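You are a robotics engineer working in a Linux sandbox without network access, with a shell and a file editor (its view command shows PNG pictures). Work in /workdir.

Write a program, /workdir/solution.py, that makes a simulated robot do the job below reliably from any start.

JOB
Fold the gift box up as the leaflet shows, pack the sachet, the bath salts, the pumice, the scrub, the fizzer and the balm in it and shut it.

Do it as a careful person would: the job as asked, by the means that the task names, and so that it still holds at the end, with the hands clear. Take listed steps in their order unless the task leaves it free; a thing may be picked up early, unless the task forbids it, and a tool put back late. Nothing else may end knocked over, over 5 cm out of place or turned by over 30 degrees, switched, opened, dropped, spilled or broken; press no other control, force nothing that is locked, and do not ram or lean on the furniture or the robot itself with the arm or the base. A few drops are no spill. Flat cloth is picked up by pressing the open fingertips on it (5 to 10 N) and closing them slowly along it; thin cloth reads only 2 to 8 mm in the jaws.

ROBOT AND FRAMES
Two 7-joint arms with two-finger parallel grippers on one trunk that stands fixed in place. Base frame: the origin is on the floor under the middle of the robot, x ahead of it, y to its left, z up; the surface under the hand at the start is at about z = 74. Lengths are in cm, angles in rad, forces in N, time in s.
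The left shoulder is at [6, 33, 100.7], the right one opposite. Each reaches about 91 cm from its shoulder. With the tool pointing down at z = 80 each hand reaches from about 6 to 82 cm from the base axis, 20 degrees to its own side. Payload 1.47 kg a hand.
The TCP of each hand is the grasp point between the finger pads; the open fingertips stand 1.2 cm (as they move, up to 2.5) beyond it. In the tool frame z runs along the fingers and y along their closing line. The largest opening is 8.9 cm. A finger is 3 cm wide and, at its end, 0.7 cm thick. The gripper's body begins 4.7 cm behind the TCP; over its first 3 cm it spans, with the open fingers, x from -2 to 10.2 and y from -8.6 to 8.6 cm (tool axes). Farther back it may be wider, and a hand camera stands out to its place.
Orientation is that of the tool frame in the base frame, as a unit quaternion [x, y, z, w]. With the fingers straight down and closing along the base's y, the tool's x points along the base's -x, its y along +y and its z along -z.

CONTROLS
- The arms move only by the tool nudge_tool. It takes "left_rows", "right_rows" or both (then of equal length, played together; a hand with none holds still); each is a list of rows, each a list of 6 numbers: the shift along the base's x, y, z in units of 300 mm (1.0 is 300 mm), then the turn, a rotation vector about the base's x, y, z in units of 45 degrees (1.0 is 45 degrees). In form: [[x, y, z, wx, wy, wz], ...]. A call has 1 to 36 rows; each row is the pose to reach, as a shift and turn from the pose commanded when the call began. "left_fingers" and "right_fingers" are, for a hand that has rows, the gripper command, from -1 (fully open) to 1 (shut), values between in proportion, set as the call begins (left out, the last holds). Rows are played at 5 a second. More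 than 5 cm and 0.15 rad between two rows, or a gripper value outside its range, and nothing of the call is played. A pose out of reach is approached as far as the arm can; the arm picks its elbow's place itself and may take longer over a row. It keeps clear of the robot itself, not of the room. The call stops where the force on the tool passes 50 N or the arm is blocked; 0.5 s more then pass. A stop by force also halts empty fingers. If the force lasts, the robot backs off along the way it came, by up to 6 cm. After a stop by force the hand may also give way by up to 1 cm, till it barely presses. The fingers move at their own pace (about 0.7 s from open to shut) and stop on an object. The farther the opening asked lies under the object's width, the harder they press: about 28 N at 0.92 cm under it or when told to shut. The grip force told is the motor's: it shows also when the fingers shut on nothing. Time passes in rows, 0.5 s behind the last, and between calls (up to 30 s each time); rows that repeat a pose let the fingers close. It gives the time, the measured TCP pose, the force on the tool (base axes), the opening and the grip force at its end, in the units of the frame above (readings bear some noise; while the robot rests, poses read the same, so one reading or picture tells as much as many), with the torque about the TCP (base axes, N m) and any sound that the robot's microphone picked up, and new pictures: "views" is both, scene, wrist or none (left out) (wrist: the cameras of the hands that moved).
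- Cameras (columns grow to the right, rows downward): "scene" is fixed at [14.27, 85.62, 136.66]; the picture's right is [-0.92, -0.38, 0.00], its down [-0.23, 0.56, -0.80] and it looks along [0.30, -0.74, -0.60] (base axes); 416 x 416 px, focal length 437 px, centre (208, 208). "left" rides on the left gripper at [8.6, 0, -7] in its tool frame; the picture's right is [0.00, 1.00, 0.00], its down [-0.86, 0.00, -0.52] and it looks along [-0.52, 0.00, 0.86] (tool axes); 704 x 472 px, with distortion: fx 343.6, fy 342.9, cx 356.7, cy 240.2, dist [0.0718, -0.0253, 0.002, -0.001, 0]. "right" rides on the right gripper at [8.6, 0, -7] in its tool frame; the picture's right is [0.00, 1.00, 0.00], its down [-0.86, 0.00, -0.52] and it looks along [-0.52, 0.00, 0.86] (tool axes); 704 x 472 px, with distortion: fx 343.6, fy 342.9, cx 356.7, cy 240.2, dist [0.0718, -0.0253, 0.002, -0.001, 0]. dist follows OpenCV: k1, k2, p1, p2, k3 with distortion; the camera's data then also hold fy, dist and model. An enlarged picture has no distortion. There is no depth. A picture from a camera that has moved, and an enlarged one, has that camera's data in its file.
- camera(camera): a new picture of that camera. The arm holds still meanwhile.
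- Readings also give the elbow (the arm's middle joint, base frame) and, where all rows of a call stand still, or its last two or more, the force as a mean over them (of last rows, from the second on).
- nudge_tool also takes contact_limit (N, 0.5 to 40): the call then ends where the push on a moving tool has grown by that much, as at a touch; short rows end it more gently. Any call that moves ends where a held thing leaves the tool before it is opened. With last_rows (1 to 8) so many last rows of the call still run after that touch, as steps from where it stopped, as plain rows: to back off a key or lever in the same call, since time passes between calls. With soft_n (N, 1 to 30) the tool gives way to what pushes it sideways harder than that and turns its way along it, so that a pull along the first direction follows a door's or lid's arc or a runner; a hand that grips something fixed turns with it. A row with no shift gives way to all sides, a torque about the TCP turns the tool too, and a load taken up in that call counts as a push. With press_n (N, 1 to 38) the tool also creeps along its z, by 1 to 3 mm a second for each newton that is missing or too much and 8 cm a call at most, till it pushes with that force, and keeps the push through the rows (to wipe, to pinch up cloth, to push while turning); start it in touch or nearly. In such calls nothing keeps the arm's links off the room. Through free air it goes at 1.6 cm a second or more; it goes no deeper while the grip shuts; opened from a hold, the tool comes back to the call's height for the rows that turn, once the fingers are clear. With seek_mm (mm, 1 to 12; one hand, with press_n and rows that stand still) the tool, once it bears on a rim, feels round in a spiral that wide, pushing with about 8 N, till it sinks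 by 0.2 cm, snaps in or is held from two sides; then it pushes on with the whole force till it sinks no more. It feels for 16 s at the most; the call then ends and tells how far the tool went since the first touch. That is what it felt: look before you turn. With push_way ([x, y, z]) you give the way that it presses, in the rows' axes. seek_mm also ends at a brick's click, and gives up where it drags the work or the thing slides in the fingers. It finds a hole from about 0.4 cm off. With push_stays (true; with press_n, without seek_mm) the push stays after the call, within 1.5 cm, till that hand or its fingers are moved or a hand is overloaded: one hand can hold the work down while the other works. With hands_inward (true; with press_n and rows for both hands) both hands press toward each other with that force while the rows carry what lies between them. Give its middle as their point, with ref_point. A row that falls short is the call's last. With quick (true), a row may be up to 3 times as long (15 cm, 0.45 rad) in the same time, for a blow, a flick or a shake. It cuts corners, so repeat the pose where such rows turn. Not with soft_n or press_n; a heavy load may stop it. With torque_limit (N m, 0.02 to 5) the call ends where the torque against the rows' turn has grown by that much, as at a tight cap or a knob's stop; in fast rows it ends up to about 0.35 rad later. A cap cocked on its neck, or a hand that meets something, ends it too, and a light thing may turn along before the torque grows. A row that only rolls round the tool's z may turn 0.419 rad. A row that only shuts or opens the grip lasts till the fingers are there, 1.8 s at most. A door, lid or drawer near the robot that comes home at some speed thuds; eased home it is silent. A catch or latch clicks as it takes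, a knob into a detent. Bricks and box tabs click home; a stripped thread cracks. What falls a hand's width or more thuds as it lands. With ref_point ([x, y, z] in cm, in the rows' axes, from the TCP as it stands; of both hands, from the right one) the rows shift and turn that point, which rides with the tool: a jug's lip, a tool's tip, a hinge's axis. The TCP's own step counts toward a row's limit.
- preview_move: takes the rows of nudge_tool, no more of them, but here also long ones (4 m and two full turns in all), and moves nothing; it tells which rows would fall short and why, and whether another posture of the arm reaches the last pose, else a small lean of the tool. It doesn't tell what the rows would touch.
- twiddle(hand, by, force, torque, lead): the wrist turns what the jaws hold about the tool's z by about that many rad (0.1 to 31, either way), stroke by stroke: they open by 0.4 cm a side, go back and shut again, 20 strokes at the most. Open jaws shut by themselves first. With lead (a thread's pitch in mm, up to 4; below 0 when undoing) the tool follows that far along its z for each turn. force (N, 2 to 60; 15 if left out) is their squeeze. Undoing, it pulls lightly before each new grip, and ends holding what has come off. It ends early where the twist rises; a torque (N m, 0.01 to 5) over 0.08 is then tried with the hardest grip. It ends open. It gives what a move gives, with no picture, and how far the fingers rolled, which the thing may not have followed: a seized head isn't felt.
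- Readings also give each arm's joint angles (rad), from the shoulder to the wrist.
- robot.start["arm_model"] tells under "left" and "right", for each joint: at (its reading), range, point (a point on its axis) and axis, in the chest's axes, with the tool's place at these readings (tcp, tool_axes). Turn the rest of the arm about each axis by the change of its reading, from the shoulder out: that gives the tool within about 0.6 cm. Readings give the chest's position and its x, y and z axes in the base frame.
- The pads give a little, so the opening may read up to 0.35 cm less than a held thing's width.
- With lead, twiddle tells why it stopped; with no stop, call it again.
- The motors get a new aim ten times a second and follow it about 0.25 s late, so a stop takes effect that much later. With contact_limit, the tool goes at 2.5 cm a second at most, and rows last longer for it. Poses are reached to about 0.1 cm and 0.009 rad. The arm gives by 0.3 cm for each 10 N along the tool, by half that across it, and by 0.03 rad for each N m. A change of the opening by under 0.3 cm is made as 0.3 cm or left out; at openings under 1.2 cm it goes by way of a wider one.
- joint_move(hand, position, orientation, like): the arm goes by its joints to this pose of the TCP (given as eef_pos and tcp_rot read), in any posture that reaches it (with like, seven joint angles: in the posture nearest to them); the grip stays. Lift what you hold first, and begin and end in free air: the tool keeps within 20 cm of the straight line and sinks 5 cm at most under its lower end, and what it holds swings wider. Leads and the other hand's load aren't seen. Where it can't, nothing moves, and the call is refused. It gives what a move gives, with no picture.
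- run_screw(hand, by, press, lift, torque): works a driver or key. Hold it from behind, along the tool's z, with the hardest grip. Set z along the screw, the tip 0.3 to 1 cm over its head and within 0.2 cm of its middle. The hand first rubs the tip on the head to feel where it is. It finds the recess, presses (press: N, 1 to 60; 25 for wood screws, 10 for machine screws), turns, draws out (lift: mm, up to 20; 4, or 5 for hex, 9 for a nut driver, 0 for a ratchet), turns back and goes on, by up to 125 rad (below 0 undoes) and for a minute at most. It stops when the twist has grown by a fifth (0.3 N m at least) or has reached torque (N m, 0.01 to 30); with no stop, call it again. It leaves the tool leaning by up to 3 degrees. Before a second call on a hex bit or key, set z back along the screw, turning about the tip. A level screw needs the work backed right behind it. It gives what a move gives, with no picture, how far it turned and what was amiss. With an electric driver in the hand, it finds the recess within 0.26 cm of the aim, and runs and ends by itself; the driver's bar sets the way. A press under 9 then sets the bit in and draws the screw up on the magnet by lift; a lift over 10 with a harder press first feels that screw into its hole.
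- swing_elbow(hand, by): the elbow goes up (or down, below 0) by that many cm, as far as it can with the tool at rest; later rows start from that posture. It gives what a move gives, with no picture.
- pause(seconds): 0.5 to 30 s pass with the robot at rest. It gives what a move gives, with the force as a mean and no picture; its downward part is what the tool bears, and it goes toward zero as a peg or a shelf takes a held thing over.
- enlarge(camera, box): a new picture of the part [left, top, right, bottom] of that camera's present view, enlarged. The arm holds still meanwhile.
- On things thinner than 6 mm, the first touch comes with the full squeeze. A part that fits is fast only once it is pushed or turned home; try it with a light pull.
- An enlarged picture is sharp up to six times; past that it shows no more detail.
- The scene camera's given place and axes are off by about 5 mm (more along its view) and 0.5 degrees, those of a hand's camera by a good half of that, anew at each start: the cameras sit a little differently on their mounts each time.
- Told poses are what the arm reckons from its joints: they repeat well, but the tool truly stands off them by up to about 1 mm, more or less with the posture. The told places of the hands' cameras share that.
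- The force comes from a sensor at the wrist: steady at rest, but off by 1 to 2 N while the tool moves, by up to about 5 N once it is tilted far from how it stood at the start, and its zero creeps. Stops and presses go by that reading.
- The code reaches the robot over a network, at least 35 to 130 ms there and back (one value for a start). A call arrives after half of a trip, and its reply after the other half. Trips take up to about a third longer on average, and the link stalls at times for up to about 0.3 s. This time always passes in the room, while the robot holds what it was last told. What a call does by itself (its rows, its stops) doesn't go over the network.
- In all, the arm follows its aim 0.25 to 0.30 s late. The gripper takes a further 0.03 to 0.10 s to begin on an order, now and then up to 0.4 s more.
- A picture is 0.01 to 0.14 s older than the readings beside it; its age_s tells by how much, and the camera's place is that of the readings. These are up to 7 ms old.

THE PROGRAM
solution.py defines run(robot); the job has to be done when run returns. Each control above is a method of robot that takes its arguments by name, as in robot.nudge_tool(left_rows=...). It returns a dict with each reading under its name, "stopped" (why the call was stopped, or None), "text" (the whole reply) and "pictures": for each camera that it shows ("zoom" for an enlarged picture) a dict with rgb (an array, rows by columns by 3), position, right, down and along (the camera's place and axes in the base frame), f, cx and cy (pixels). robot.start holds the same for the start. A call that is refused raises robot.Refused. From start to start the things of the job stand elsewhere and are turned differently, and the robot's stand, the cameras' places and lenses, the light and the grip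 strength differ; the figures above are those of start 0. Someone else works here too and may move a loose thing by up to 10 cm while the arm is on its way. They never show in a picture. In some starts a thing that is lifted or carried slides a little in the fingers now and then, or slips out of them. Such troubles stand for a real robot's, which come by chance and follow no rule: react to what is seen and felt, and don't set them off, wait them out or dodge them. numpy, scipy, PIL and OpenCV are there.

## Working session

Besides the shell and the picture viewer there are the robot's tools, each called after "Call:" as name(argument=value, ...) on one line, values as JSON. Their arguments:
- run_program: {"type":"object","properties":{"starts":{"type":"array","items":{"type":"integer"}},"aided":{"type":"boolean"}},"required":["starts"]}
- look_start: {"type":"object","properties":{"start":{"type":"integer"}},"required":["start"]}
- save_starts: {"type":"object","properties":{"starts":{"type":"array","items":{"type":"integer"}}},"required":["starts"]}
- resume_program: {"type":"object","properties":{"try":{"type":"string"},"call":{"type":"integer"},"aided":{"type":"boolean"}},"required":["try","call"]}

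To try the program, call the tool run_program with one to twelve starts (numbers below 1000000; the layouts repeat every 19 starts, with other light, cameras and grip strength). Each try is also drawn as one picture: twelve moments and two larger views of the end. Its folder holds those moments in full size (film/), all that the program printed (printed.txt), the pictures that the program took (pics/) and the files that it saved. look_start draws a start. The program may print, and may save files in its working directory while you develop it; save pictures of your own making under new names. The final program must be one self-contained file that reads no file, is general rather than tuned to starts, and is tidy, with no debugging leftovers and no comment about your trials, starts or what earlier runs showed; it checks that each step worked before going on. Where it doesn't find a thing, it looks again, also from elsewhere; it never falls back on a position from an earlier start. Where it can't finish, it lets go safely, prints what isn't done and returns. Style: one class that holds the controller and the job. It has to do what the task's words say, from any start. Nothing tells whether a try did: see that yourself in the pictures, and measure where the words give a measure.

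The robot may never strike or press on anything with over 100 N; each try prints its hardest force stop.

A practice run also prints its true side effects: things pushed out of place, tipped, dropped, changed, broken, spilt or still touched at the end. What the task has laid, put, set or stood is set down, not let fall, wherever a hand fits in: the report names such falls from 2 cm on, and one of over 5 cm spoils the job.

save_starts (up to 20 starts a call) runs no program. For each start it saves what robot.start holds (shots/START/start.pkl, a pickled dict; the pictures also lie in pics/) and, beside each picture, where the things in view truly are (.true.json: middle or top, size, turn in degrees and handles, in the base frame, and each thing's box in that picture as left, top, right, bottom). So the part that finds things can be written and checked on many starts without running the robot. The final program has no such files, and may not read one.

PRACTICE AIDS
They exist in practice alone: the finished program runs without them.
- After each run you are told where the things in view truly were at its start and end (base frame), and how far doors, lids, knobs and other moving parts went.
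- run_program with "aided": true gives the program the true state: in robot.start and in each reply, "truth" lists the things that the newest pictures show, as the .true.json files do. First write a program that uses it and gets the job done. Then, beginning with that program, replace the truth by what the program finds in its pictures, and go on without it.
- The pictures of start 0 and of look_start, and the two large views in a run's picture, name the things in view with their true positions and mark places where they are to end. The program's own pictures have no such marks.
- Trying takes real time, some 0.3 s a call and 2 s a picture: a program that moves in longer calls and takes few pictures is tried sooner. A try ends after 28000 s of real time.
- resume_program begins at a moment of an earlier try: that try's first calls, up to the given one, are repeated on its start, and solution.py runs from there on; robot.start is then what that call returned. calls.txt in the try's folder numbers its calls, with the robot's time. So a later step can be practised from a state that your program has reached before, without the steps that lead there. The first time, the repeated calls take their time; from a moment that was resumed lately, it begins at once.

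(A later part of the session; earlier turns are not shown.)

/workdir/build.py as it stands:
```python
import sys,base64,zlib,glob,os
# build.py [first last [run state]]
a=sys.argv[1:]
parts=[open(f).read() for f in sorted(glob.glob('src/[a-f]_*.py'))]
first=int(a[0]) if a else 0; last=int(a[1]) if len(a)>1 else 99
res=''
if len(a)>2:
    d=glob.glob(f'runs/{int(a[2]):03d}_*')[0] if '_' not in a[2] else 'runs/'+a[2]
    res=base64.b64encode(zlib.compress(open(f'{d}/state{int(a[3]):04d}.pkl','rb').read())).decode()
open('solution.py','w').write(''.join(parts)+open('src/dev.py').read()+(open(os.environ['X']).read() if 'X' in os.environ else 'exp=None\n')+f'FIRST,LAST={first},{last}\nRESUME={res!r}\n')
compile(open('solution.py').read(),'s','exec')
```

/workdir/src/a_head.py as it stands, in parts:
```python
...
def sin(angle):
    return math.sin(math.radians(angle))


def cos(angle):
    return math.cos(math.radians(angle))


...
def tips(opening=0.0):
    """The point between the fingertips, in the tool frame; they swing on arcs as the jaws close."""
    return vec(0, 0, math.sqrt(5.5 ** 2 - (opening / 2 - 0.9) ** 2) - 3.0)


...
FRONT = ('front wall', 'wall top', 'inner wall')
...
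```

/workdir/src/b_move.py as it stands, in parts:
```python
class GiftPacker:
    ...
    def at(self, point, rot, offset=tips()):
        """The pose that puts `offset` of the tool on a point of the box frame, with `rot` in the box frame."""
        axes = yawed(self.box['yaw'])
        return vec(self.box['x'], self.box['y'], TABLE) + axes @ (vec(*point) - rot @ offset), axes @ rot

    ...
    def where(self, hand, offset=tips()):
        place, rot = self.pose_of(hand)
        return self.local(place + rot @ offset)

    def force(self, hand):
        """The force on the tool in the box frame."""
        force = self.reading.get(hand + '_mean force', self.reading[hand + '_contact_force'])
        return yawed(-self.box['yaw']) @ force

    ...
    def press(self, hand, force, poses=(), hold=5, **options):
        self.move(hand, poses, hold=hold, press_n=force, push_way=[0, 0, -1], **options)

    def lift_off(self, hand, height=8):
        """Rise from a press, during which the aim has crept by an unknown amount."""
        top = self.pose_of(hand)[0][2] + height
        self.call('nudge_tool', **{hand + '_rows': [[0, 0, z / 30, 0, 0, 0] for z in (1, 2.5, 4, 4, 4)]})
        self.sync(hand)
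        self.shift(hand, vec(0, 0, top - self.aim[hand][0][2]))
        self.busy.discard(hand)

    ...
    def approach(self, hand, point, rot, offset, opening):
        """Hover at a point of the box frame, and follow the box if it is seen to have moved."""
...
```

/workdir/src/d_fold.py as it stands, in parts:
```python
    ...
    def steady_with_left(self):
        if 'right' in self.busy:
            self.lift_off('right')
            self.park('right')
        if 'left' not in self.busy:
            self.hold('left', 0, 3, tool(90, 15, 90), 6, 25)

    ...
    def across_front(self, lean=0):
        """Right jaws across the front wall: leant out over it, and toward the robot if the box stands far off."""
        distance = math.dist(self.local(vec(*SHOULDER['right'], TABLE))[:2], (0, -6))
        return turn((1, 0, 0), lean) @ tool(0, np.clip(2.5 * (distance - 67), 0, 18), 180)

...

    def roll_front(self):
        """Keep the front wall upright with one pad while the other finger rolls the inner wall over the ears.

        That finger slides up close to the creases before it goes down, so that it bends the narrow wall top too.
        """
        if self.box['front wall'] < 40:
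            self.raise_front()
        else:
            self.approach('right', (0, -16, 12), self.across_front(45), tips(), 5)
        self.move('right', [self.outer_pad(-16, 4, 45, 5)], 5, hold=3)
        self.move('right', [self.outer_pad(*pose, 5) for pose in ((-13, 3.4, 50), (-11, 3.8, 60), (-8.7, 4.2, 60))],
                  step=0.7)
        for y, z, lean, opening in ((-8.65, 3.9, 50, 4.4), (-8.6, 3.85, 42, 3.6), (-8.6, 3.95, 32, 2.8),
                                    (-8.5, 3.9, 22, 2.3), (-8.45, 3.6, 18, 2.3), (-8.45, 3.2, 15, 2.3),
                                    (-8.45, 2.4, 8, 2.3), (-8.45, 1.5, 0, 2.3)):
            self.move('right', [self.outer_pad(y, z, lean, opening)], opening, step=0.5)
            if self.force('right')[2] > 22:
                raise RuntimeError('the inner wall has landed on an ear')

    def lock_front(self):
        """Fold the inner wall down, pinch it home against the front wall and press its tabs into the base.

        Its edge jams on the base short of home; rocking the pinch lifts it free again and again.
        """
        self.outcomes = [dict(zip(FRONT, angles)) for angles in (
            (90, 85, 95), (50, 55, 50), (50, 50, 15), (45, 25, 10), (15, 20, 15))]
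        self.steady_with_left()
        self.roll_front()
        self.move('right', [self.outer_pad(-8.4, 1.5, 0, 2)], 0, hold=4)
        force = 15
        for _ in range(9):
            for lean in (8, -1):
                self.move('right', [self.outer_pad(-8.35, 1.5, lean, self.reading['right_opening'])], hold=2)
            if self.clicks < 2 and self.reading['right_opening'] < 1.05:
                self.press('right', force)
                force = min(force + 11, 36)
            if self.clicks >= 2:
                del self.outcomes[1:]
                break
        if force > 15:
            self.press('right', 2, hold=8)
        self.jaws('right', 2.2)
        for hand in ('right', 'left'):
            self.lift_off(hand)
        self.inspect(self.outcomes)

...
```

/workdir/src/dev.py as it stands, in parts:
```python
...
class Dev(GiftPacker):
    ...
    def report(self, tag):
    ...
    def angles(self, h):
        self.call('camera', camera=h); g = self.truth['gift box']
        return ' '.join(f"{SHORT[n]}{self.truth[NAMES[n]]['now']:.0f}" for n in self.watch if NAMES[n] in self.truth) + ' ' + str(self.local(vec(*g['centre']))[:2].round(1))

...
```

```bash
cd /workdir && for r in 096_start413 096_start415; do grep "bias" runs/$r/log.txt; awk '/== the front wall/{p=1} /== moving the box/{p=0} p' runs/$r/log.txt | sed -E 's/ +/ /g; s/\[ /[/g' | sed -E 's/ \[[^]]*\]( -?[0-9.]+)?$//' | sed -n '5p;13,46p' | cut -c1-150; done; awk '/== the near wall/{p=1} /== the front wall/{p=0} p' runs/096_start410/log.txt | grep -E "look|==" | sed -E 's/ +/ /g' | cut -c1-150
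```

```text
69 t88 bias -0.01 0.01
290 t452 look27 r 50/61 35.56 20.48 -2.1 e(0.2 -0.1 -0.1) nw93 nfe83 nbe85 fw87 ffe83 fbe85
298 t467 look28 r 44/56 35.61 20.72 -2.0 e(0.1 -0.1 0.0) wt11/6 iw12/16 nw93 nfe83 nbe85 fw87 ffe83 fbe85
299 t468 . move r [-0.02 -15.91 9.57] [-0.5 1.1 -0.7] 8.89 g0
300 t470 . move r [0.01 -20.22 9.57] [-0.4 1. -0.5] 0.0 g22
301 t470 . move r [0.03 -20.28 8.03] [-0.4 1.1 -0.4] 0.0 g22
302 t475 . move r [0.03 -10.82 8.16] [0.5 -1. 1.1] 0.0 g22
303 t479 . move r [0.04 -6.86 7.58] [-0.7 -0.8 0.5] 0.0 g23
304 t481 . move r [0.04 -14.21 5.83] [-1.5 0.4 -1.4] 0.0 g22
305 t482 . move r [0.04 -14.12 5.7 ] [-1.3 0.2 -1.4] 4.97 g0
306 t485 . move r [0.05 -7.35 6.34] [-2. -0.7 -1.4] 4.97 g0
307 t486 . move r [0.08 -7.19 5.83] [-1.8 -0.4 2.1] 4.47 g2
308 t487 . move r [0.12 -7.18 5.5 ] [-1. 0.1 5.6] 3.69 g3
309 t488 . move r [0.14 -7.2 5.42] [-1.5 2.1 7.7] 2.91 g3
310 t490 . move r [0.15 -7.2 5.06] [-1.9 2.1 8.9] 2.47 g5
311 t490 . move r [0.16 -7.14 4.65] [-1.7 1.6 8.3] 2.52 g4
312 t492 STOP stopped in row 2 (right hand): the held thing left the tool; the commanded pose is now the measured one
312 t492 . move r [0.15 -7.18 4.2 ] [-0.3 1. 1.6] 2.44 g3
313 t494 STOP stopped in row 3 (right hand): the held thing left the tool; the commanded pose is now the measured one
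313 t494 . move r [0.15 -7.25 3.93] [-0. 1. 1.6] 2.39 g2
314 t495 . move r [0.15 -7.27 3.77] [0.2 1.9 5.1] 2.37 g1
315 t496 . move r [0.07 -7.19 2.94] [-0.2 3.2 5.7] 2.37 g2
316 t497 . move r [-0.02 -7.17 1.67] [0.1 3.9 3.3] 2.37 g1
317 t499 . move r [-0.01 -7.33 1.66] [-1.5 0.2 3.2] 1.95 g28
318 t500 . move r [0.02 -7.63 1.72] [-2.1 -1.9 4.3] 1.27 g28
319 t502 . move r [0.01 -7.78 1.7 ] [-1.5 -0.9 5.1] 0.91 g28
320 t503 . move r [0.01 -7.78 1.7 ] [-4.5 -3.8 13.8] 0.91 g28
321 t505 . move r [0.04 -7.63 1.66] [-0.6 8.3 10.2] 1.27 g28
322 t506 HEARD click, click
322 t506 . move r [0.01 -7.79 1.59] [-4. -2.6 12. ] 0.96 g28
323 t508 . move r [0.02 -7.78 1.59] [-0.4 0.3 2.9] 0.91 g28
324 t510 . move r [-0.01 -7.79 1.49] [-0. 1. -0.2] 2.24 g0
325 t512 . lock_front r [-0.01 -7.85 5.48] [-0.2 1.2 -0.4] 2.24 g0
326 t513 . move r [0.02 -7.86 9.47] [-0.1 1. -0.6] 2.24 g0
327 t514 STOP stopped in row 3 (left hand): the held thing left the tool; the commanded pose is now the measured one
327 t514 . lock_front l [-0.42 2.89 3.16] [-0.6 0.3 -1. ] 5.95 g0
66 t93 bias -0.01 -0.03
335 t556 look33 r 52/64 48.99 22.40 -2.4 e(0.1 0.1 -0.4) nw93 nfe85 nbe85 fw87 ffe82 fbe85
343 t572 look34 r 43/55 49.06 22.65 -2.0 e(-0.0 0.0 -0.0) wt11 iw12/10 nw93 nfe85 nbe85 fw87 ffe82 fbe85
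344 t573 . move r [-0.08 -16.05 9.67] [-0.4 0.2 0. ] 8.88 g0
345 t575 . move r [-0.01 -20.2 9.63] [-0.3 0.1 0.2] 0.0 g20
346 t576 . move r [0.02 -20.17 8.12] [-0.2 0.3 -0.2] 0.0 g19
347 t580 . move r [0.02 -10.8 8.22] [0.6 -1.9 0.5] 0.0 g19
348 t585 . move r [0.07 -6.82 7.6 ] [-0.1 -1.3 1.8] 0.0 g20
349 t587 . move r [-0.01 -14.15 5.91] [-0.4 -0.3 0. ] 0.0 g20
350 t588 . move r [0.02 -14.14 5.72] [-0.3 -0.6 -0.2] 5.0 g0
351 t591 . move r [0.05 -7.36 6.4 ] [-0.5 -1.3 -0.2] 5.0 g0
352 t592 . move r [0.11 -7.15 5.89] [-1.1 -1.5 3.8] 4.44 g1
353 t594 . move r [0.17 -7.16 5.56] [-0.5 -0.8 6.1] 3.64 g2
354 t595 . move r [0.19 -7.2 5.41] [-0.8 1.2 7.8] 2.88 g3
355 t596 . move r [0.17 -7.24 5.12] [-1.5 1. 7.9] 2.4 g3
356 t597 . move r [0.14 -7.17 4.8 ] [-0. 0.6 8.7] 2.44 g4
357 t599 STOP stopped in row 2 (right hand): the held thing left the tool; the commanded pose is now the measured one
357 t599 . move r [0.19 -7.15 4.36] [-0.5 -0.9 2.6] 2.4 g3
358 t600 . move r [0.17 -7.22 3.94] [0.5 0.8 6.4] 2.32 g1
359 t601 . move r [0.18 -7.11 3.22] [-0.3 0.3 9.6] 2.4 g4
360 t604 STOP stopped in row 4 (right hand): the held thing left the tool; the commanded pose is now the measured one
360 t604 . move r [0.09 -7.12 1.8 ] [0.7 0.8 0.4] 2.44 g3
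361 t605 . move r [0.08 -7.13 1.79] [0.6 2. 3.3] 2.4 g2
362 t606 . move r [0.04 -7.35 1.78] [0.6 1.7 2.7] 2.08 g22
363 t608 . move r [0.07 -7.39 1.89] [-0.3 0.5 4. ] 2.0 g19
364 t609 . move r [0.07 -7.41 2.02] [-2.3 -3.3 8.2] 2.0 g20
365 t611 . move r [0.06 -7.49 1.99] [-0.8 -1.4 5.6] 1.8 g24
366 t613 . move r [0.06 -7.48 2.07] [-2.8 -3.4 9. ] 1.8 g24
367 t614 . move r [0.07 -7.69 2.09] [-2.3 -3.7 8.4] 1.32 g24
368 t616 . move r [0.06 -7.67 2.02] [-0.7 -1.4 6.8] 1.32 g24
369 t617 . move r [0.06 -7.74 2.01] [1.1 2.6 5.6] 1.24 g23
370 t619 . move r [0.09 -7.88 1.92] [-0.9 -2.1 7.3] 0.92 g19
371 t620 . move r [0.1 -7.88 1.91] [-4. -4.8 13.5] 0.92 g19
372 t622 . move r [0.11 -7.74 1.87] [0.9 5.3 10.9] 1.28 g24
373 t624 HEARD click, click
373 t624 . move r [0.1 -7.86 1.76] [-3.5 -4.1 12.7] 0.96 g24
243 t293 == the near wall
249 t299 look14 r 117/128 36.46 19.98 -0.2 e(0.2 -0.0 -0.2)
260 t315 look15 l 53/66 36.46 20.23 -0.0 e(-0.0 0.1 -0.0)
268 t331 look16 l 48/54 37.18 20.45 -0.6 e(-0.0 0.1 0.4) nw32
287 t369 look17 lr 362/368 36.73 20.12 -1.1 e(-0.1 0.0 -0.1) nw84 nfe-32 nbe-32
287 t369 == the far wall
293 t376 look18 r 97/109 36.86 20.13 -1.1 e(0.1 0.0 -0.1) nw85 nfe-32 nbe-32
300 t386 look19 l 57/69 36.84 20.33 -1.1 e(-0.1 0.1 -0.1) nw85 nfe-32 nbe-32
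308 t402 look20 l 50/57 36.85 20.32 -1.0 e(-0.1 0.0 -0.0) nw85 nfe-32 nbe-32 fw31
327 t440 look21 lr 359/415 36.83 20.21 -1.2 e(-0.1 0.0 -0.2) nw84 nfe-32 nbe-32 fw81 ffe-13 fbe-13
327 t440 == the far back ear
333 t447 look22 r 95/96 37.04 20.15 -1.2 e(0.1 -0.0 -0.2) nw84 nfe-32 nbe-32 fw81 ffe-13 fbe-13
340 t458 look23 l 179/198 36.68 20.12 -1.2 e(-0.2 -0.1 -0.2) nw84 nfe-32 nbe-32 fw79 ffe-13 fbe-13
349 t480 look24 l 190/224 36.89 20.24 -1.3 e(-0.0 -0.1 -0.3) nw84 nfe-32 nbe-32 fw80 ffe-13 fbe85
349 t480 == the near back ear
353 t485 look25 l 92/93 37.01 20.21 -1.3 e(0.1 -0.1 -0.3) nw84 nfe-31 nbe-32 fw80 ffe-13 fbe85
362 t508 look26 l 200/233 36.93 20.27 -1.3 e(-0.1 -0.0 -0.3) nw84 nfe-32 nbe86 fw80 ffe-13 fbe85
362 t508 == the near front ear
373 t522 look27 l 115/117 36.89 20.32 -1.3 e(-0.1 0.0 -0.3) nw84 nfe-32 nbe86 fw80 ffe-13 fbe84
381 t533 look28 r 82/89 36.87 20.40 -1.2 e(-0.1 0.1 -0.2) nw84 nfe-31 nbe86 fw80 ffe-13 fbe84
390 t556 look29 r 134/194 37.04 20.41 -1.5 e(-0.1 0.1 0.5) nw84 nfe87 nbe86 fw80 ffe-13 fbe84
390 t556 == the far front ear
395 t562 look30 r 147/196 37.25 20.12 -1.8 e(0.2 -0.2 0.2) nw85 nfe89 nbe86 fw80 ffe-13 fbe85
406 t587 look31 r 154/231 37.09 20.43 -1.6 e(-0.1 0.1 0.4) nw84 nfe88 nbe86 fw81 ffe83 fbe85
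406 t587 == righting the far wall
417 t602 look32 r 198/232 37.19 20.39 -1.8 e(-0.1 0.1 0.2) nw84 nfe88 nbe86 fw87 ffe82 fbe85
417 t602 == righting the near wall
427 t615 look33 r 197/238 37.20 20.34 -2.0 e(-0.1 0.0 0.0) nw93 nfe87 nbe86 fw87 ffe82/84 fbe85
```

```bash
cd /workdir && for r in 096_start410 096_start413 096_start415 093_start273 093_start256 093_start259 093_start260 093_start262 093_start264 093_start265; do echo $r $(grep "bias" runs/$r/log.txt) $(awk '/== the front wall/{p=1} p' runs/$r/log.txt | sed -E 's/ +/ /g; s/\[ /[/g' | sed -E 's/ \[[^]]*\]( -?[0-9.]+)?$//' | awk '/look/{if(!n)n=NR} n&&NR==n+3'); done; sed -n 12,100p runs/096_start410/log.txt | sed -E 's/ +/ /g; s/\[ /[/g' | cut -c1-170
```

```text
096_start410 211 t248 bias -0.01 0.27 434 t623 . move r [0.03 -14.4 -1.02] [-1.3 -1.3 4.2] 8.93 g1
096_start413 69 t88 bias -0.01 0.01 293 t456 . move r [0.11 -14.51 -1.04] [-1.6 0.2 3.9] 8.92 g1
096_start415 66 t93 bias -0.01 -0.03 338 t561 . move r [0.08 -14.46 -0.99] [-1.7 -0.6 4.1] 8.92 g0
093_start273 65 t87 bias -0.01 0.0 368 t587 . move r [-0.02 -14.56 -0.98] [-1.2 -0.6 4.4] 8.92 g1
093_start256 78 t102 bias -0.03 0.02 340 t542 . move r [0.04 -14.49 -1.04] [-1.4 -0.7 4.1] 8.93 g1
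093_start259 63 t84 bias 0.01 -0.01 285 t468 . move r [0.02 -14.57 -1.03] [-1. -0.4 4.1] 8.91 g0
093_start260 63 t88 bias -0.04 0.08 312 t516 . move r [0.1 -14.49 -0.99] [-0.5 -1. 3.8] 8.92 g0
093_start262 63 t85 bias -0.02 0.02 285 t456 . move r [0.04 -14.59 -1.04] [-1.5 -0.7 4.2] 8.93 g2
093_start264 64 t82 bias -0.03 -0.01 286 t458 . move r [0.04 -14.54 -0.94] [-1.1 -0.3 4.6] 8.93 g0
093_start265 63 t82 bias -0.03 -0.05 252 t417 . move r [0.01 -14.53 -0.97] [-0.4 -0.8 4.2] 8.93 g0
11 t16 == calibrating the hands
12 t21 . move r [0.1 -22.9 27.59] [-0.2 0. -0. ] 8.87 g0 [-0.9 -0.7 1.2 2. 0.6 1.5 0.2] -18.0
13 t22 . move r [0.37 -18.79 22.24] [-0.1 -1.7 -0.2] 0.0 g22 [-0.6 -0.6 1.1 2.2 0.8 1.1 -0.4] -21.0
14 t24 . tuck_elbow r [0.36 -18.76 22.29] [0. -1.4 0. ] 0.0 g22 [-0.8 -1. 1.2 2.2 1.1 1.4 -0.6] -13.0
14 t24 SWING [-3.49, -20.7, 126.1] [-5.61, -12.6, 119.0]
15 t25 . move r [0.37 -14.62 17.18] [0.3 -2.8 -0.1] 0.0 g22 [-0.8 -0.8 1.3 2.4 1.4 1.1 -1.2] -15.0
16 t27 . move r [0.09 -10.49 12.13] [0.8 -3. -0.1] 0.0 g22 [-1. -0.7 1.6 2.4 1.6 1.1 -2. ] -15.0
17 t28 . tuck_elbow r [0.1 -10.53 12.12] [1.1 -2.8 0.1] 0.0 g22 [-1. -1. 1.5 2.4 1.8 1.4 -1.9] -10.0
17 t28 SWING [1.0, -14.79, 123.69] [-1.89, -9.7, 117.42]
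18 t29 . move r [0.04 -10.51 9.97] [1. -2.9 -0.1] 0.0 g22 [-1.1 -1. 1.6 2.4 1.8 1.4 -2. ] -9.0
19 t29 cal 78 130
19 t29 cal 78 130
19 t29 look2 r 78/130 38.56 16.79 4.6 e(0.1 -0.3 0.6)
20 t30 . move l [3.13 10.33 37.74] [-0. -0. 0.1] 8.87 g0 [-0.2 -0.8 0.4 2.3 0. 1.2 0.6]
21 t32 . move l [-0.21 11. 20.61] [0. 0.1 0.2] 8.87 g0 [0. -0.8 0.2 2.8 0.1 0.9 0.1]
22 t33 . move l [-0.19 11. 20.61] [-0. 0. 0.1] 8.87 g0 [0. -0.8 0.2 2.8 0.1 0.9 0.1]
23 t34 . move r [0.01 -10.53 12.15] [0.9 -2.8 -0.3] 0.0 g22 [-1. -1. 1.5 2.4 1.8 1.4 -1.9] -10.0
24 t35 . move r [2.05 -13.37 14.25] [0.2 -2.7 -0.5] 0.0 g22 [-1. -1. 1.4 2.3 1.6 1.3 -1.3] -10.0
25 t36 . move r [3.77 -16.27 16.4 ] [0.2 -1.6 -0.5] 0.0 g22 [-1.1 -1.1 1.3 2.2 1.4 1.4 -0.7] -8.0
26 t38 . move r [5.3 -19.05 18.67] [0.3 -0.8 0.5] 0.0 g22 [-1.2 -1.1 1.3 2. 1.2 1.6 -0.1] -7.0
27 t39 . move r [5.28 -19.06 18.66] [-0.2 -0.8 -0.1] 0.0 g22 [-1.2 -1.1 1.3 2. 1.2 1.6 -0.1] -7.0
29 t39 cal 302 393
29 t39 cal 302 393
29 t39 look3 lr 302/393 38.44 17.33 3.7 e(-0.1 0.2 -0.3)
30 t40 . move r [5.21 -19.57 18.66] [-0.2 -0.8 -0.2] 0.0 g22 [-1.2 -1.1 1.3 2. 1.2 1.6 -0.1] -7.0
31 t42 . move r [3.81 -16.58 16.45] [0.7 -2.1 -0.1] 0.0 g22 [-1.1 -1.1 1.3 2.2 1.4 1.4 -0.7] -8.0
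32 t43 . move r [2.01 -13.55 14.27] [0.5 -2.9 -0.1] 0.0 g22 [-1. -1. 1.4 2.3 1.6 1.3 -1.3] -10.0
33 t45 . move r [0.06 -10.44 12.16] [0.5 -2.8 0. ] 0.0 g22 [-1. -1. 1.5 2.3 1.8 1.4 -1.9] -10.0
34 t46 . move r [0.02 -10.48 9.95] [0.9 -2.8 -0.4] 0.0 g22 [-1.1 -1. 1.6 2.4 1.8 1.4 -2. ] -10.0
35 t48 . move r [0.02 -10.46 1.53] [0.9 -2.8 -0.3] 0.0 g22 [-1.2 -1. 1.8 2.3 2. 1.3 -2.1] -7.0
36 t49 . move r [0.07 -10.45 1.48] [-2.3 -4. 8.1] 0.0 g21 [-1.2 -1. 1.8 2.3 2. 1.3 -2.1] -7.0
37 t51 . move r [0.09 -10.44 1.48] [-3.3 -4.4 11.6] 0.0 g20 [-1.2 -1. 1.8 2.3 2. 1.3 -2.1] -7.0
38 t52 . move l [-0.19 10.5 20.62] [0.1 -0.3 0.3] 8.87 g0 [0. -0.8 0.2 2.8 0.1 0.9 0.1]
39 t53 . move l [0.02 17.96 11.51] [0.5 -0. 0.4] 0.0 g22 [-0.1 -0.4 0. 2.7 0. 0.8 -0. ]
40 t54 . move l [-0.05 17.99 9.98] [0.2 0.1 0.1] 0.0 g22 [-0.1 -0.4 0. 2.7 0. 0.8 -0. ]
41 t54 cal 62 74
41 t54 cal 62 74
41 t54 look4 l 62/74 39.02 16.61 4.4 e(0.5 -0.5 0.4)
42 t56 . move l [-0.04 17.96 0.52] [0.1 -0. 0.3] 0.0 g22 [-0.1 -0.1 0.1 2.8 0. 0.4 0. ]
43 t57 . move l [-0.04 17.97 0.29] [-2.6 0.3 7.9] 0.0 g21 [-0.1 -0. 0.1 2.8 0. 0.4 0. ]
44 t59 . move l [-0.04 17.97 0.28] [-4. 0.4 12. ] 0.0 g22 [-0.1 -0. 0.1 2.8 0. 0.4 0. ]
45 t61 . calibrate l [-0.06 18.01 3.81] [-0.1 0.1 0.2] 0.0 g22 [-0.1 -0.2 0.1 2.8 0. 0.5 0. ]
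46 t62 . move l [-0.04 17.96 8.34] [0.2 -0. 0.2] 0.0 g22 [-0.1 -0.3 0. 2.7 0. 0.7 0. ]
47 t64 . calibrate r [-0.62 -9.77 4.6 ] [0.8 -2.8 0.1] 0.0 g22 [-1.1 -1. 1.7 2.4 1.9 1.3 -2.1] -8.0
48 t65 . move r [-0.64 -9.72 9.25] [1.2 -2.8 -0.1] 0.0 g22 [-1.1 -0.9 1.6 2.4 1.8 1.3 -2. ] -10.0
49 t66 . move l [-0.1 17.98 11.57] [0.1 -0.3 0.2] 0.0 g22 [-0.1 -0.4 0. 2.7 0. 0.8 0. ]
50 t68 . move l [1.32 23.96 27.47] [-0. -0.1 -0.2] 0.0 g22 [-0.1 -1. -0.2 2.8 -0. 0.8 -0.3]
51 t69 . move l [1.34 23.95 27.45] [-0. -0.2 -0. ] 0.0 g22 [-0.1 -1. -0.2 2.8 -0. 0.8 -0.3]
52 t69 . move r [-0.63 -9.72 12.13] [1.2 -2.8 -0.3] 0.0 g22 [-1. -0.9 1.5 2.3 1.8 1.4 -1.9] -10.0
53 t71 . move r [-1.09 -9.98 14.88] [0.1 -3.3 -0.7] 8.84 g0 [-0.7 -1.1 1.4 2.4 1.7 1.1 -1.4] -12.0
54 t73 . move r [-1.72 -10.48 17.61] [0.1 -2.8 -0.3] 8.84 g0 [-0.6 -1. 1.3 2.4 1.4 0.9 -0.7] -15.0
55 t74 . move r [-1.74 -10.47 17.58] [0.2 -2.9 -0.3] 8.84 g0 [-0.6 -1. 1.3 2.4 1.4 0.9 -0.7] -15.0
57 t75 . move r [-1.74 -10.47 17.57] [0.1 -2.9 -0.2] 8.84 g0 [-0.6 -1. 1.3 2.4 1.4 0.9 -0.7] -15.0
58 t76 . move r [-2.29 -9.22 14.78] [0.5 -2.7 -0.1] 8.84 g0 [-0.7 -0.9 1.4 2.4 1.5 0.9 -1.2] -15.0
59 t77 . move r [-2.85 -8.21 12.03] [0.4 -2.4 -0.3] 8.84 g0 [-0.9 -0.7 1.5 2.3 1.5 1. -1.7] -15.0
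60 t78 . move r [-2.82 -8.33 11.54] [0.8 -2.5 -0.3] 8.84 g0 [-0.9 -0.7 1.6 2.3 1.5 1. -1.7] -15.0
62 t79 . move r [-2.86 -8.21 12. ] [0.7 -2.6 -0.2] 8.84 g0 [-0.9 -0.7 1.5 2.3 1.5 1. -1.7] -15.0
63 t81 . move r [-0.03 -11.93 14.19] [-0.1 -2.2 -0.9] 8.84 g0 [-0.9 -0.8 1.5 2.3 1.3 1.1 -1.1] -14.0
64 t82 . move r [2.48 -15.53 16.48] [-0. -1.6 -0.3] 8.84 g0 [-1. -0.9 1.4 2.2 1.2 1.2 -0.6] -12.0
65 t84 . move r [4.91 -19.04 18.77] [0.6 -0.3 0.3] 8.84 g0 [-1.2 -0.9 1.4 2. 1. 1.5 -0.1] -10.0
66 t85 . move r [4.97 -19.09 18.73] [-0. -0.4 -0.3] 8.84 g0 [-1.2 -0.9 1.4 2. 1. 1.5 -0.1] -10.0
68 t86 . move l [1.35 23.94 27.46] [-0.1 -0.1 -0.1] 0.0 g22 [-0.1 -1. -0.2 2.8 -0. 0.8 -0.3]
69 t87 . move l [0.24 9.99 21.43] [0.1 -0.1 0.1] 8.87 g0 [0. -1. 0.3 3. 0.2 0.7 0.1]
70 t88 . move l [0.25 10.02 21.46] [0. -0.2 0.1] 8.87 g0 [0. -1. 0.3 3. 0.2 0.7 0.1]
72 t89 . move l [0.25 10.02 21.46] [0. -0.2 0.1] 8.87 g0 [0. -1. 0.3 3. 0.2 0.7 0.1]
73 t92 . move l [0.62 7.33 14.57] [0.4 -0.1 -0.3] 8.87 g0 [-0.5 -0.5 0.7 2.6 0.4 1. 1.5]
74 t93 . move l [0.61 7.34 14.57] [0.2 -0.1 -0. ] 8.87 g0 [-0.5 -0.5 0.7 2.6 0.4 1. 1.5]
76 t94 . move l [0.6 7.34 14.56] [0.1 -0. -0. ] 8.87 g0 [-0.5 -0.5 0.7 2.6 0.4 1. 1.5]
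77 t97 . move l [-0.01 11.04 20.62] [0.1 -0. 0. ] 8.87 g0 [-0.1 -0.8 0.2 2.7 0.2 0.9 0. ]
78 t98 . move l [0.07 10.96 20.68] [0.1 -0.1 0. ] 8.87 g0 [-0.1 -0.8 0.2 2.7 0.2 0.9 0. ]
79 t98 cal 136 137
79 t98 cal 53 120
80 t100 . move l [-1.05 11.12 24.57] [0. 0. 0.1] 8.87 g0 [-0.1 -0.8 0.2 2.7 0.2 1.1 0. ]
81 t102 . let_go l [-1.03 11.12 28.52] [0.1 0.1 0. ] 8.87 g0 [-0.1 -0.8 0.2 2.5 0.2 1.2 0. ]
82 t102 . move l [-1.04 11.09 29.57] [0.3 -0.1 -0.1] 8.87 g0 [-0.1 -0.8 0.2 2.5 0.2 1.2 0. ]
83 t104 . move r [4.94 -19.68 22.69] [0.2 -0.8 -0.2] 8.84 g0 [-1.2 -0.9 1.4 1.9 1. 1.5 -0. ] -11.0
84 t105 . let_go r [4.93 -19.67 26.63] [-0. -0.7 -0.1] 8.84 g0 [-1.2 -0.8 1.3 1.8 0.9 1.6 -0. ] -12.0
85 t106 . move r [4.94 -19.67 27.72] [-0. -0.6 -0.1] 8.84 g0 [-1.2 -0.8 1.3 1.8 0.9 1.6 0. ] -12.0
86 t107 . move l [-1.04 11.08 29.56] [0.2 -0.2 -0. ] 8.87 g0 [-0.1 -0.8 0.2 2.5 0.2 1.2 0. ]
87 t108 . move l [-0. 10.99 20.7 ] [0. 0. 0.3] 8.87 g0 [-0.1 -0.8 0.3 2.7 0.2 0.9 0. ]
88 t110 . move l [-0.03 11.01 20.71] [0.1 -0. 0.1] 8.87 g0 [-0.1 -0.8 0.3 2.7 0.2 0.9 0. ]
89 t110 . move r [4.94 -19.67 27.71] [0. -0.8 -0.4] 8.84 g0 [-1.2 -0.8 1.3 1.8 0.9 1.6 0. ] -12.0
90 t112 . move r [4.96 -19.19 18.75] [0.2 -1. -0.5] 8.84 g0 [-1.2 -0.9 1.4 2. 1. 1.4 -0.1] -10.0
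91 t113 . move r [4.93 -19.1 18.75] [0.2 -0.7 -0.3] 8.84 g0 [-1.2 -0.9 1.4 2. 1. 1.4 -0.1] -10.0
93 t113 look5 lr 326/393 38.47 17.28 3.7 e(-0.0 0.2 -0.3)
94 t114 . move r [5.67 -19.74 18.75] [0.2 -0.7 -0.4] 8.84 g0 [-1.2 -0.9 1.4 2. 1. 1.4 -0.1] -10.0
95 t115 . move r [4.05 -16.73 16.47] [0.6 -2.3 -0.3] 0.0 g22 [-1. -0.8 1.4 2.2 1.2 1.2 -0.6] -12.0
96 t117 . move r [2.14 -13.56 14.27] [1.1 -3.1 -0.9] 0.0 g22 [-0.9 -0.7 1.5 2.3 1.4 1.1 -1.3] -15.0
97 t118 . move r [-0.02 -10.48 12.19] [1.1 -3.5 -0.7] 0.0 g22 [-1. -0.6 1.6 2.3 1.6 1.1 -2. ] -16.0
```

```bash
cd /workdir && grep "== the front wall" runs/096_start413/log.txt runs/096_start410/log.txt; cat multi.py | head -40; cat > x.py <<'EOF'
def exp(j):
    j.watch = FRONT + ('far front ear', 'far wall')
    move = j.move
    def watched(hand, poses, opening=None, **k):
        r = move(hand, poses, opening, **k)
        f = sys._getframe(1).f_code.co_name
        if f in ('roll_front', 'lock_front', 'press', 'crease_top', 'raise_front') and hand == 'right':
            print(f[:5], j.where(hand), j.force(hand).round(1), j.reading['right_opening'], j.angles('right'))
        return r
    j.move = watched
    j.lock_front()
    j.report('end'); print(j.clicks, [round(j.box[n]) for n in FRONT])
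EOF
X=x.py python3 build.py 0 0 096_start410 427
```

```text
runs/096_start413/log.txt:286 t448 == the front wall
runs/096_start410/log.txt:427 t615 == the front wall
# multi.py first last rundir:n ... : one build that resumes any of these moments
import sys,base64,zlib,glob,os,re
a=sys.argv[1:]; res={}
for x in a[2:]:
    d,n=x.split(':'); t=float(re.search(r'^%s (\S+) s'%n,open(f'runs/{d}/calls.txt').read(),re.M).group(1))
    res[t]=base64.b64encode(zlib.compress(open(f'runs/{d}/state{int(n):04d}.pkl','rb').read())).decode()
dev=open('src/dev.py').read().replace("    if RESUME: job","    RESUME=RESUMES[min(RESUMES,key=lambda t:abs(t-robot.start['time_s']))]\n    if RESUME: job")
open('solution.py','w').write(''.join(open(f).read() for f in sorted(glob.glob('src/[a-f]_*.py')))+dev+(open(os.environ['X']).read() if 'X' in os.environ else 'exp=None\n')+f'FIRST,LAST={a[0]},{a[1]}\nRESUMES={res!r}\n')
compile(open('solution.py').read(),'s','exec'); print(list(res))
```

Call:
resume_program(try="096_start410", call=427, aided=true)

```text
start 410: the program ran to its end; ended at 697 s after 75 calls; force stops 0; side effects: none; picture: runs/097_start410/film.png
truly, at the start (base frame, cm): gift box middle [38.5, 17.1, 74.1], turned 4.0 degrees; sachet middle [57.0, -16.2, 75.6], turned -91.0 degrees; gift box inside top [38.5, 17.2, 74.3], turned 4.0 degrees; bath salts middle [38.7, -23.1, 75.7], turned -100.0 degrees; pumice middle [48.2, -15.2, 75.5], turned -95.0 degrees; scrub middle [39.5, -14.5, 75.6], turned -103.0 degrees; fizzer middle [56.2, -24.8, 75.6], turned -95.0 degrees; balm middle [47.4, -24.0, 75.4], turned -85.0 degrees; gift box leaflet middle [65.5, 15.9, 87.3], turned -98.0 degrees; pink toiletry tray middle [47.8, -19.6,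 74.6], turned -95.0 degrees; gift box right front ear middle [51.2, 7.1, 74.1], turned to -0.0 degrees (shut 90.0, open 0.0); gift box right side middle [50.5, 17.9, 74.1], turned to 0.0 degrees (shut 90.0, open 0.0); gift box front wall middle [39.2, 6.5, 74.1], turned to -0.0 degrees (shut 90.0, open 0.0); gift box wall top middle [39.4, 3.8, 74.1], turned to -0.0 degrees (shut 90.0, open 0.0); gift box inner wall middle [39.5, 1.1, 74.1], turned to 0.0 degrees (shut 90.0, open 0.0); gift box right back ear middle [49.8, 28.4, 74.1], turned to 0.0 degrees (shut 90.0, open 0.0)
truly, at the end (base frame, cm): gift box middle [37.3, 20.4, 74.1], turned -2.0 degrees; sachet middle [57.0, -16.2, 75.6], turned -91.0 degrees; gift box inside top [37.3, 20.5, 74.3], turned -2.0 degrees; bath salts middle [38.7, -23.1, 75.7], turned -100.0 degrees; pumice middle [48.2, -15.2, 75.5], turned -95.0 degrees; scrub middle [39.5, -14.5, 75.6], turned -103.0 degrees; fizzer middle [56.2, -24.8, 75.6], turned -95.0 degrees; balm middle [47.4, -24.0, 75.4], turned -85.0 degrees; gift box wall top middle [37.0, 12.5, 79.0], turned to 79.5 degrees (shut 90.0, open 0.0); gift box left back ear middle [30.7, 28.6, 76.5], turned to 86.2 degrees (shut 90.0, open 0.0); gift box right front ear middle [43.8, 12.3, 76.6], turned to 89.6 degrees (shut 90.0, open 0.0); gift box front wall middle [37.0, 12.2, 76.6], turned to 89.5 degrees (shut 90.0, open 0.0); gift box right back ear middle [44.6, 28.2, 76.6], turned to 85.2 degrees (shut 90.0, open 0.0); gift box inner wall middle [37.0, 12.9, 76.7], turned to 99.5 degrees (shut 90.0, open 0.0); gift box back wall middle [37.7, 30.9, 74.2], turned to 0.0 degrees (shut 90.0, open 0.0); gift box left side middle [27.7, 20.7, 76.6], turned to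 91.6 degrees (shut 90.0, open 0.0)
truly, parts that move: gift box right front ear turns from 90 (shut) to 0 (open) degrees: -0 at the start, -27.9 to 145 on the way, 89.6 at the end; gift box right side turns from 90 (shut) to 0 (open) degrees: 0 at the start, 0 to 146.6 on the way, 88.8 at the end; gift box front wall turns from 90 (shut) to 0 (open) degrees: -0 at the start, -0 to 90.5 on the way, 89.5 at the end; gift box wall top turns from 90 (shut) to 0 (open) degrees: -0 at the start, -0 to 97.8 on the way, 79.5 at the end; gift box inner wall turns from 90 (shut) to 0 (open) degrees: 0 at the start, 0 to 109.9 on the way, 99.5 at the end; gift box right back ear turns from 90 (shut) to 0 (open) degrees: 0 at the start, -27.9 to 145 on the way, 85.2 at the end; gift box lid turns from 90 (shut) to 0 (open) degrees: 0 at the start, 0 to 0 on the way, -0 at the end; gift box back wall turns from 90 (shut) to 0 (open) degrees: -0 at the start, -0 to -0 on the way, 0 at the end
press [ -0.01 -14.43  -1.03] [-1.6 -1.2  4.2] 8.93 fwr-0 wt0 iw-0 ffe84 fw87 [ 0.  -0.1]
press [  0.14 -13.66  -1.09] [ -3.1 -10.9   6.1] 8.93 fwr-0 wt0 iw-0 ffe84 fw87 [ 0.  -0.1]
raise [ -0.03 -10.74   8.16] [-1.1 -2.   1.7] 0.0 fwr58 wt19 iw32 ffe84 fw86 [ 0.1 -0.1]
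raise [-0.02 -6.83  7.59] [ 1.5 -4.9  0.9] 0.0 fwr88 wt15 iw26 ffe89 fw86 [ 0.1 -0.1]
raise [ -0.03 -14.23   5.89] [ 1.5 -3.4 -0.3] 0.0 fwr46 wt9 iw18 ffe89 fw86 [ 0.1 -0.1]
roll_ [  0.01 -14.1    5.72] [ 1.5 -4.  -0.2] 5.0 fwr55 wt9 iw18 ffe89 fw86 [ 0.1 -0.1]
roll_ [-0.02 -7.32  6.35] [ 2.5 -5.   0.2] 5.0 fwr90 wt12 iw21 ffe90 fw86 [ 0.1 -0.1]
roll_ [ 0.03 -7.18  5.79] [ 1.8 -4.4  3.4] 4.44 fwr90 wt18 iw30 ffe91 fw86 [ 0.1 -0.1]
roll_ [ 0.05 -7.12  5.52] [ 1.3 -4.   6.1] 3.72 fwr90 wt23 iw37 ffe91 fw86 [ 0.1 -0.1]
roll_ [ 0.06 -7.17  5.28] [ 0.9 -1.8  8. ] 2.96 fwr88 wt33 iw46 ffe89 fw86 [ 0.1 -0.1]
roll_ [ 0.08 -7.19  4.75] [-0.1 -1.4 10.3] 2.4 fwr89 wt52 iw48 ffe92 fw86 [ 0.1 -0.1]
roll_ [ 0.07 -7.16  4.3 ] [-0.7 -1.4  8.8] 2.31 fwr90 wt66 iw48 ffe94 fw86 [ 0.1 -0.1]
roll_ [ 0.09 -7.15  3.7 ] [ 0.2 -0.9  6.5] 2.19 fwr90 wt86 iw44 ffe93 fw86 [ 0.1 -0.1]
roll_ [ 0.13 -7.12  2.81] [-0.7 -1.4  7.5] 2.28 fwr90 wt98 iw48 ffe91 fw86 [ 0.1 -0.1]
roll_ [ 0.14 -7.1   1.72] [0.7 1.7 5.7] 2.24 fwr90 wt98 iw60 ffe90 fw86 [ 0.1 -0.1]
lock_ [ 0.12 -7.22  1.71] [-0.4 -0.2  6.8] 2.07 fwr89 wt91 iw70 ffe90 fw86 [ 0.1 -0.1]
lock_ [ 0.15 -7.43  1.73] [-0.4 -4.3  6.5] 1.68 fwr89 wt79 iw88 ffe90 fw86 [ 0.1 -0.1]
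lock_ [ 0.14 -7.39  1.74] [-0.7 -1.9  7.3] 1.68 fwr90 wt76 iw92 ffe90 fw86 [ 0.1 -0.1]
lock_ [ 0.15 -7.6   1.72] [ 0.5 -2.7  6.5] 1.28 fwr89 wt70 iw104 ffe90 fw86 [ 0.1 -0.1]
lock_ [ 0.13 -7.75  1.66] [-1.6 -3.6  8.1] 0.95 fwr90 wt70 iw110 ffe90 fw86 [ 0.1 -0.1]
press [ 0.13 -7.75  1.65] [-3.6 -5.3 13.9] 0.92 fwr90 wt70 iw110 ffe90 fw86 [ 0.1 -0.1]
lock_ [ 0.17 -7.63  1.59] [ 1.1  4.5 10.1] 1.24 fwr90 wt71 iw108 ffe90 fw86 [ 0.2 -0.1]
lock_ [ 0.15 -7.76  1.52] [-2.5 -3.8 11.1] 0.95 fwr90 wt80 iw101 ffe90 fw86 [ 0.2 -0.1]
press [ 0.15 -7.77  1.52] [ 1.6 -0.9  2.8] 0.95 fwr90 wt80 iw101 ffe90 fw86 [ 0.2 -0.1]
2 [90, 85, 95]
done 502 696.3
```

```bash
cd /workdir && cat ed.py && python3 - <<'EOF'
from ed import *
import re
s = open('src/d_fold.py').read()
old = '''    def roll_front(self):
'''
new = '''    def crease_top(self):
        """Push the front wall upright with the shut fingertips, and press the narrow wall top down onto the ears."""
        rising = [(-8.2 - 5.2 * cos(a), 0.05 + 5.2 * sin(a), 45) for a in np.linspace(self.box['front wall'] - 20, 90, 7)]
        self.approach('right', (0, -14, 10), self.across_front(45), tips(), 0)
        self.move('right', [self.at((0, y, z), self.across_front(lean)) for y, z, lean in (
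            (-14, rising[0][1], 45), *rising, (-7.85, 5.15, 30), (-7.6, 4.85, 15), (-7.5, 4.6, 0))], step=1)
        self.press('right', 20, hold=20)
        self.lift_off('right')

    def roll_front(self):
'''
assert s.count(old) == 1
s = s.replace(old, new)
old = '''            (90, 85, 95), (50, 55, 50), (50, 50, 15), (45, 25, 10), (15, 20, 15))]
        self.steady_with_left()
'''
new = '''            (90, 85, 95), (50, 55, 50), (52, 36, 68), (50, 50, 15), (45, 25, 10), (15, 20, 15))]
        self.steady_with_left()
        if 40 < self.box['front wall'] < 80 and self.box['inner wall'] > self.box['wall top'] + 12:
            self.crease_top()
'''
assert s.count(old) == 1
s = s.replace(old, new)
old = '''            if self.clicks >= 2:
                del self.outcomes[1:]
                break
'''
new = '''            if self.clicks >= 2:
                del self.outcomes[1:]
            if self.clicks >= 2 or self.where('right')[2] < 0.7:
                break
'''
assert s.count(old) == 1
s = s.replace(old, new)
open('src/d_fold.py', 'w').write(s)
EOF
sed -i 's/^    j.lock_front()/    j.busy.clear(); [j.sync(h) for h in SHOULDER]; j.inspect([dict(zip(FRONT, (52, 36, 68)))]); j.lock_front()/' x.py
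cp runs/096_start410/state0427.pkl runs/096_start410/state0498.pkl; X=x.py python3 build.py 0 0 096_start410 498
```

```text
import re,glob
def sub(old,new,count=1):
    hits=[f for f in sorted(glob.glob('src/*.py')) if old in open(f).read()]
    assert len(hits)==1,(old[:60],hits)
    s=open(hits[0]).read(); assert count==0 or s.count(old)==count,(old[:60],s.count(old))
    open(hits[0],'w').write(s.replace(old,new))
def method(text):
    "replace methods of the same name (not in dev.py)"
    for block in re.split(r'\n(?=    def |    @static)',text.strip('\n')):
        name=re.search(r'def (\w+)\(',block).group(1)
        for f in sorted(glob.glob('src/[a-f]_*.py')):
            s=open(f).read(); m=re.search(r'^    def '+name+r'\(.*?(?=^\n    [^ ]|\Z)',s,re.S|re.M)
            if m:
                open(f,'w').write(s[:m.start()]+block.rstrip('\n')+'\n'+s[m.end():]); last=name; break
        else:
            for f in sorted(glob.glob('src/[a-f]_*.py')):
                s=open(f).read(); m=re.search(r'^    def '+last+r'\(.*?(?=^\n    [^ ]|\Z)',s,re.S|re.M)
                if m: open(f,'w').write(s[:m.end()].rstrip('\n')+'\n\n'+block.rstrip('\n')+'\n'+s[m.end():]); last=name; break
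def drop(name):
    for f in sorted(glob.glob('src/[a-f]_*.py')):
        s=open(f).read(); m=re.search(r'^    def '+name+r'\(.*?(?=^\n    [^ ]|\Z)\n?',s,re.S|re.M)
        if m: open(f,'w').write(s[:m.start()]+s[m.end():]); return
    raise KeyError(name)
```

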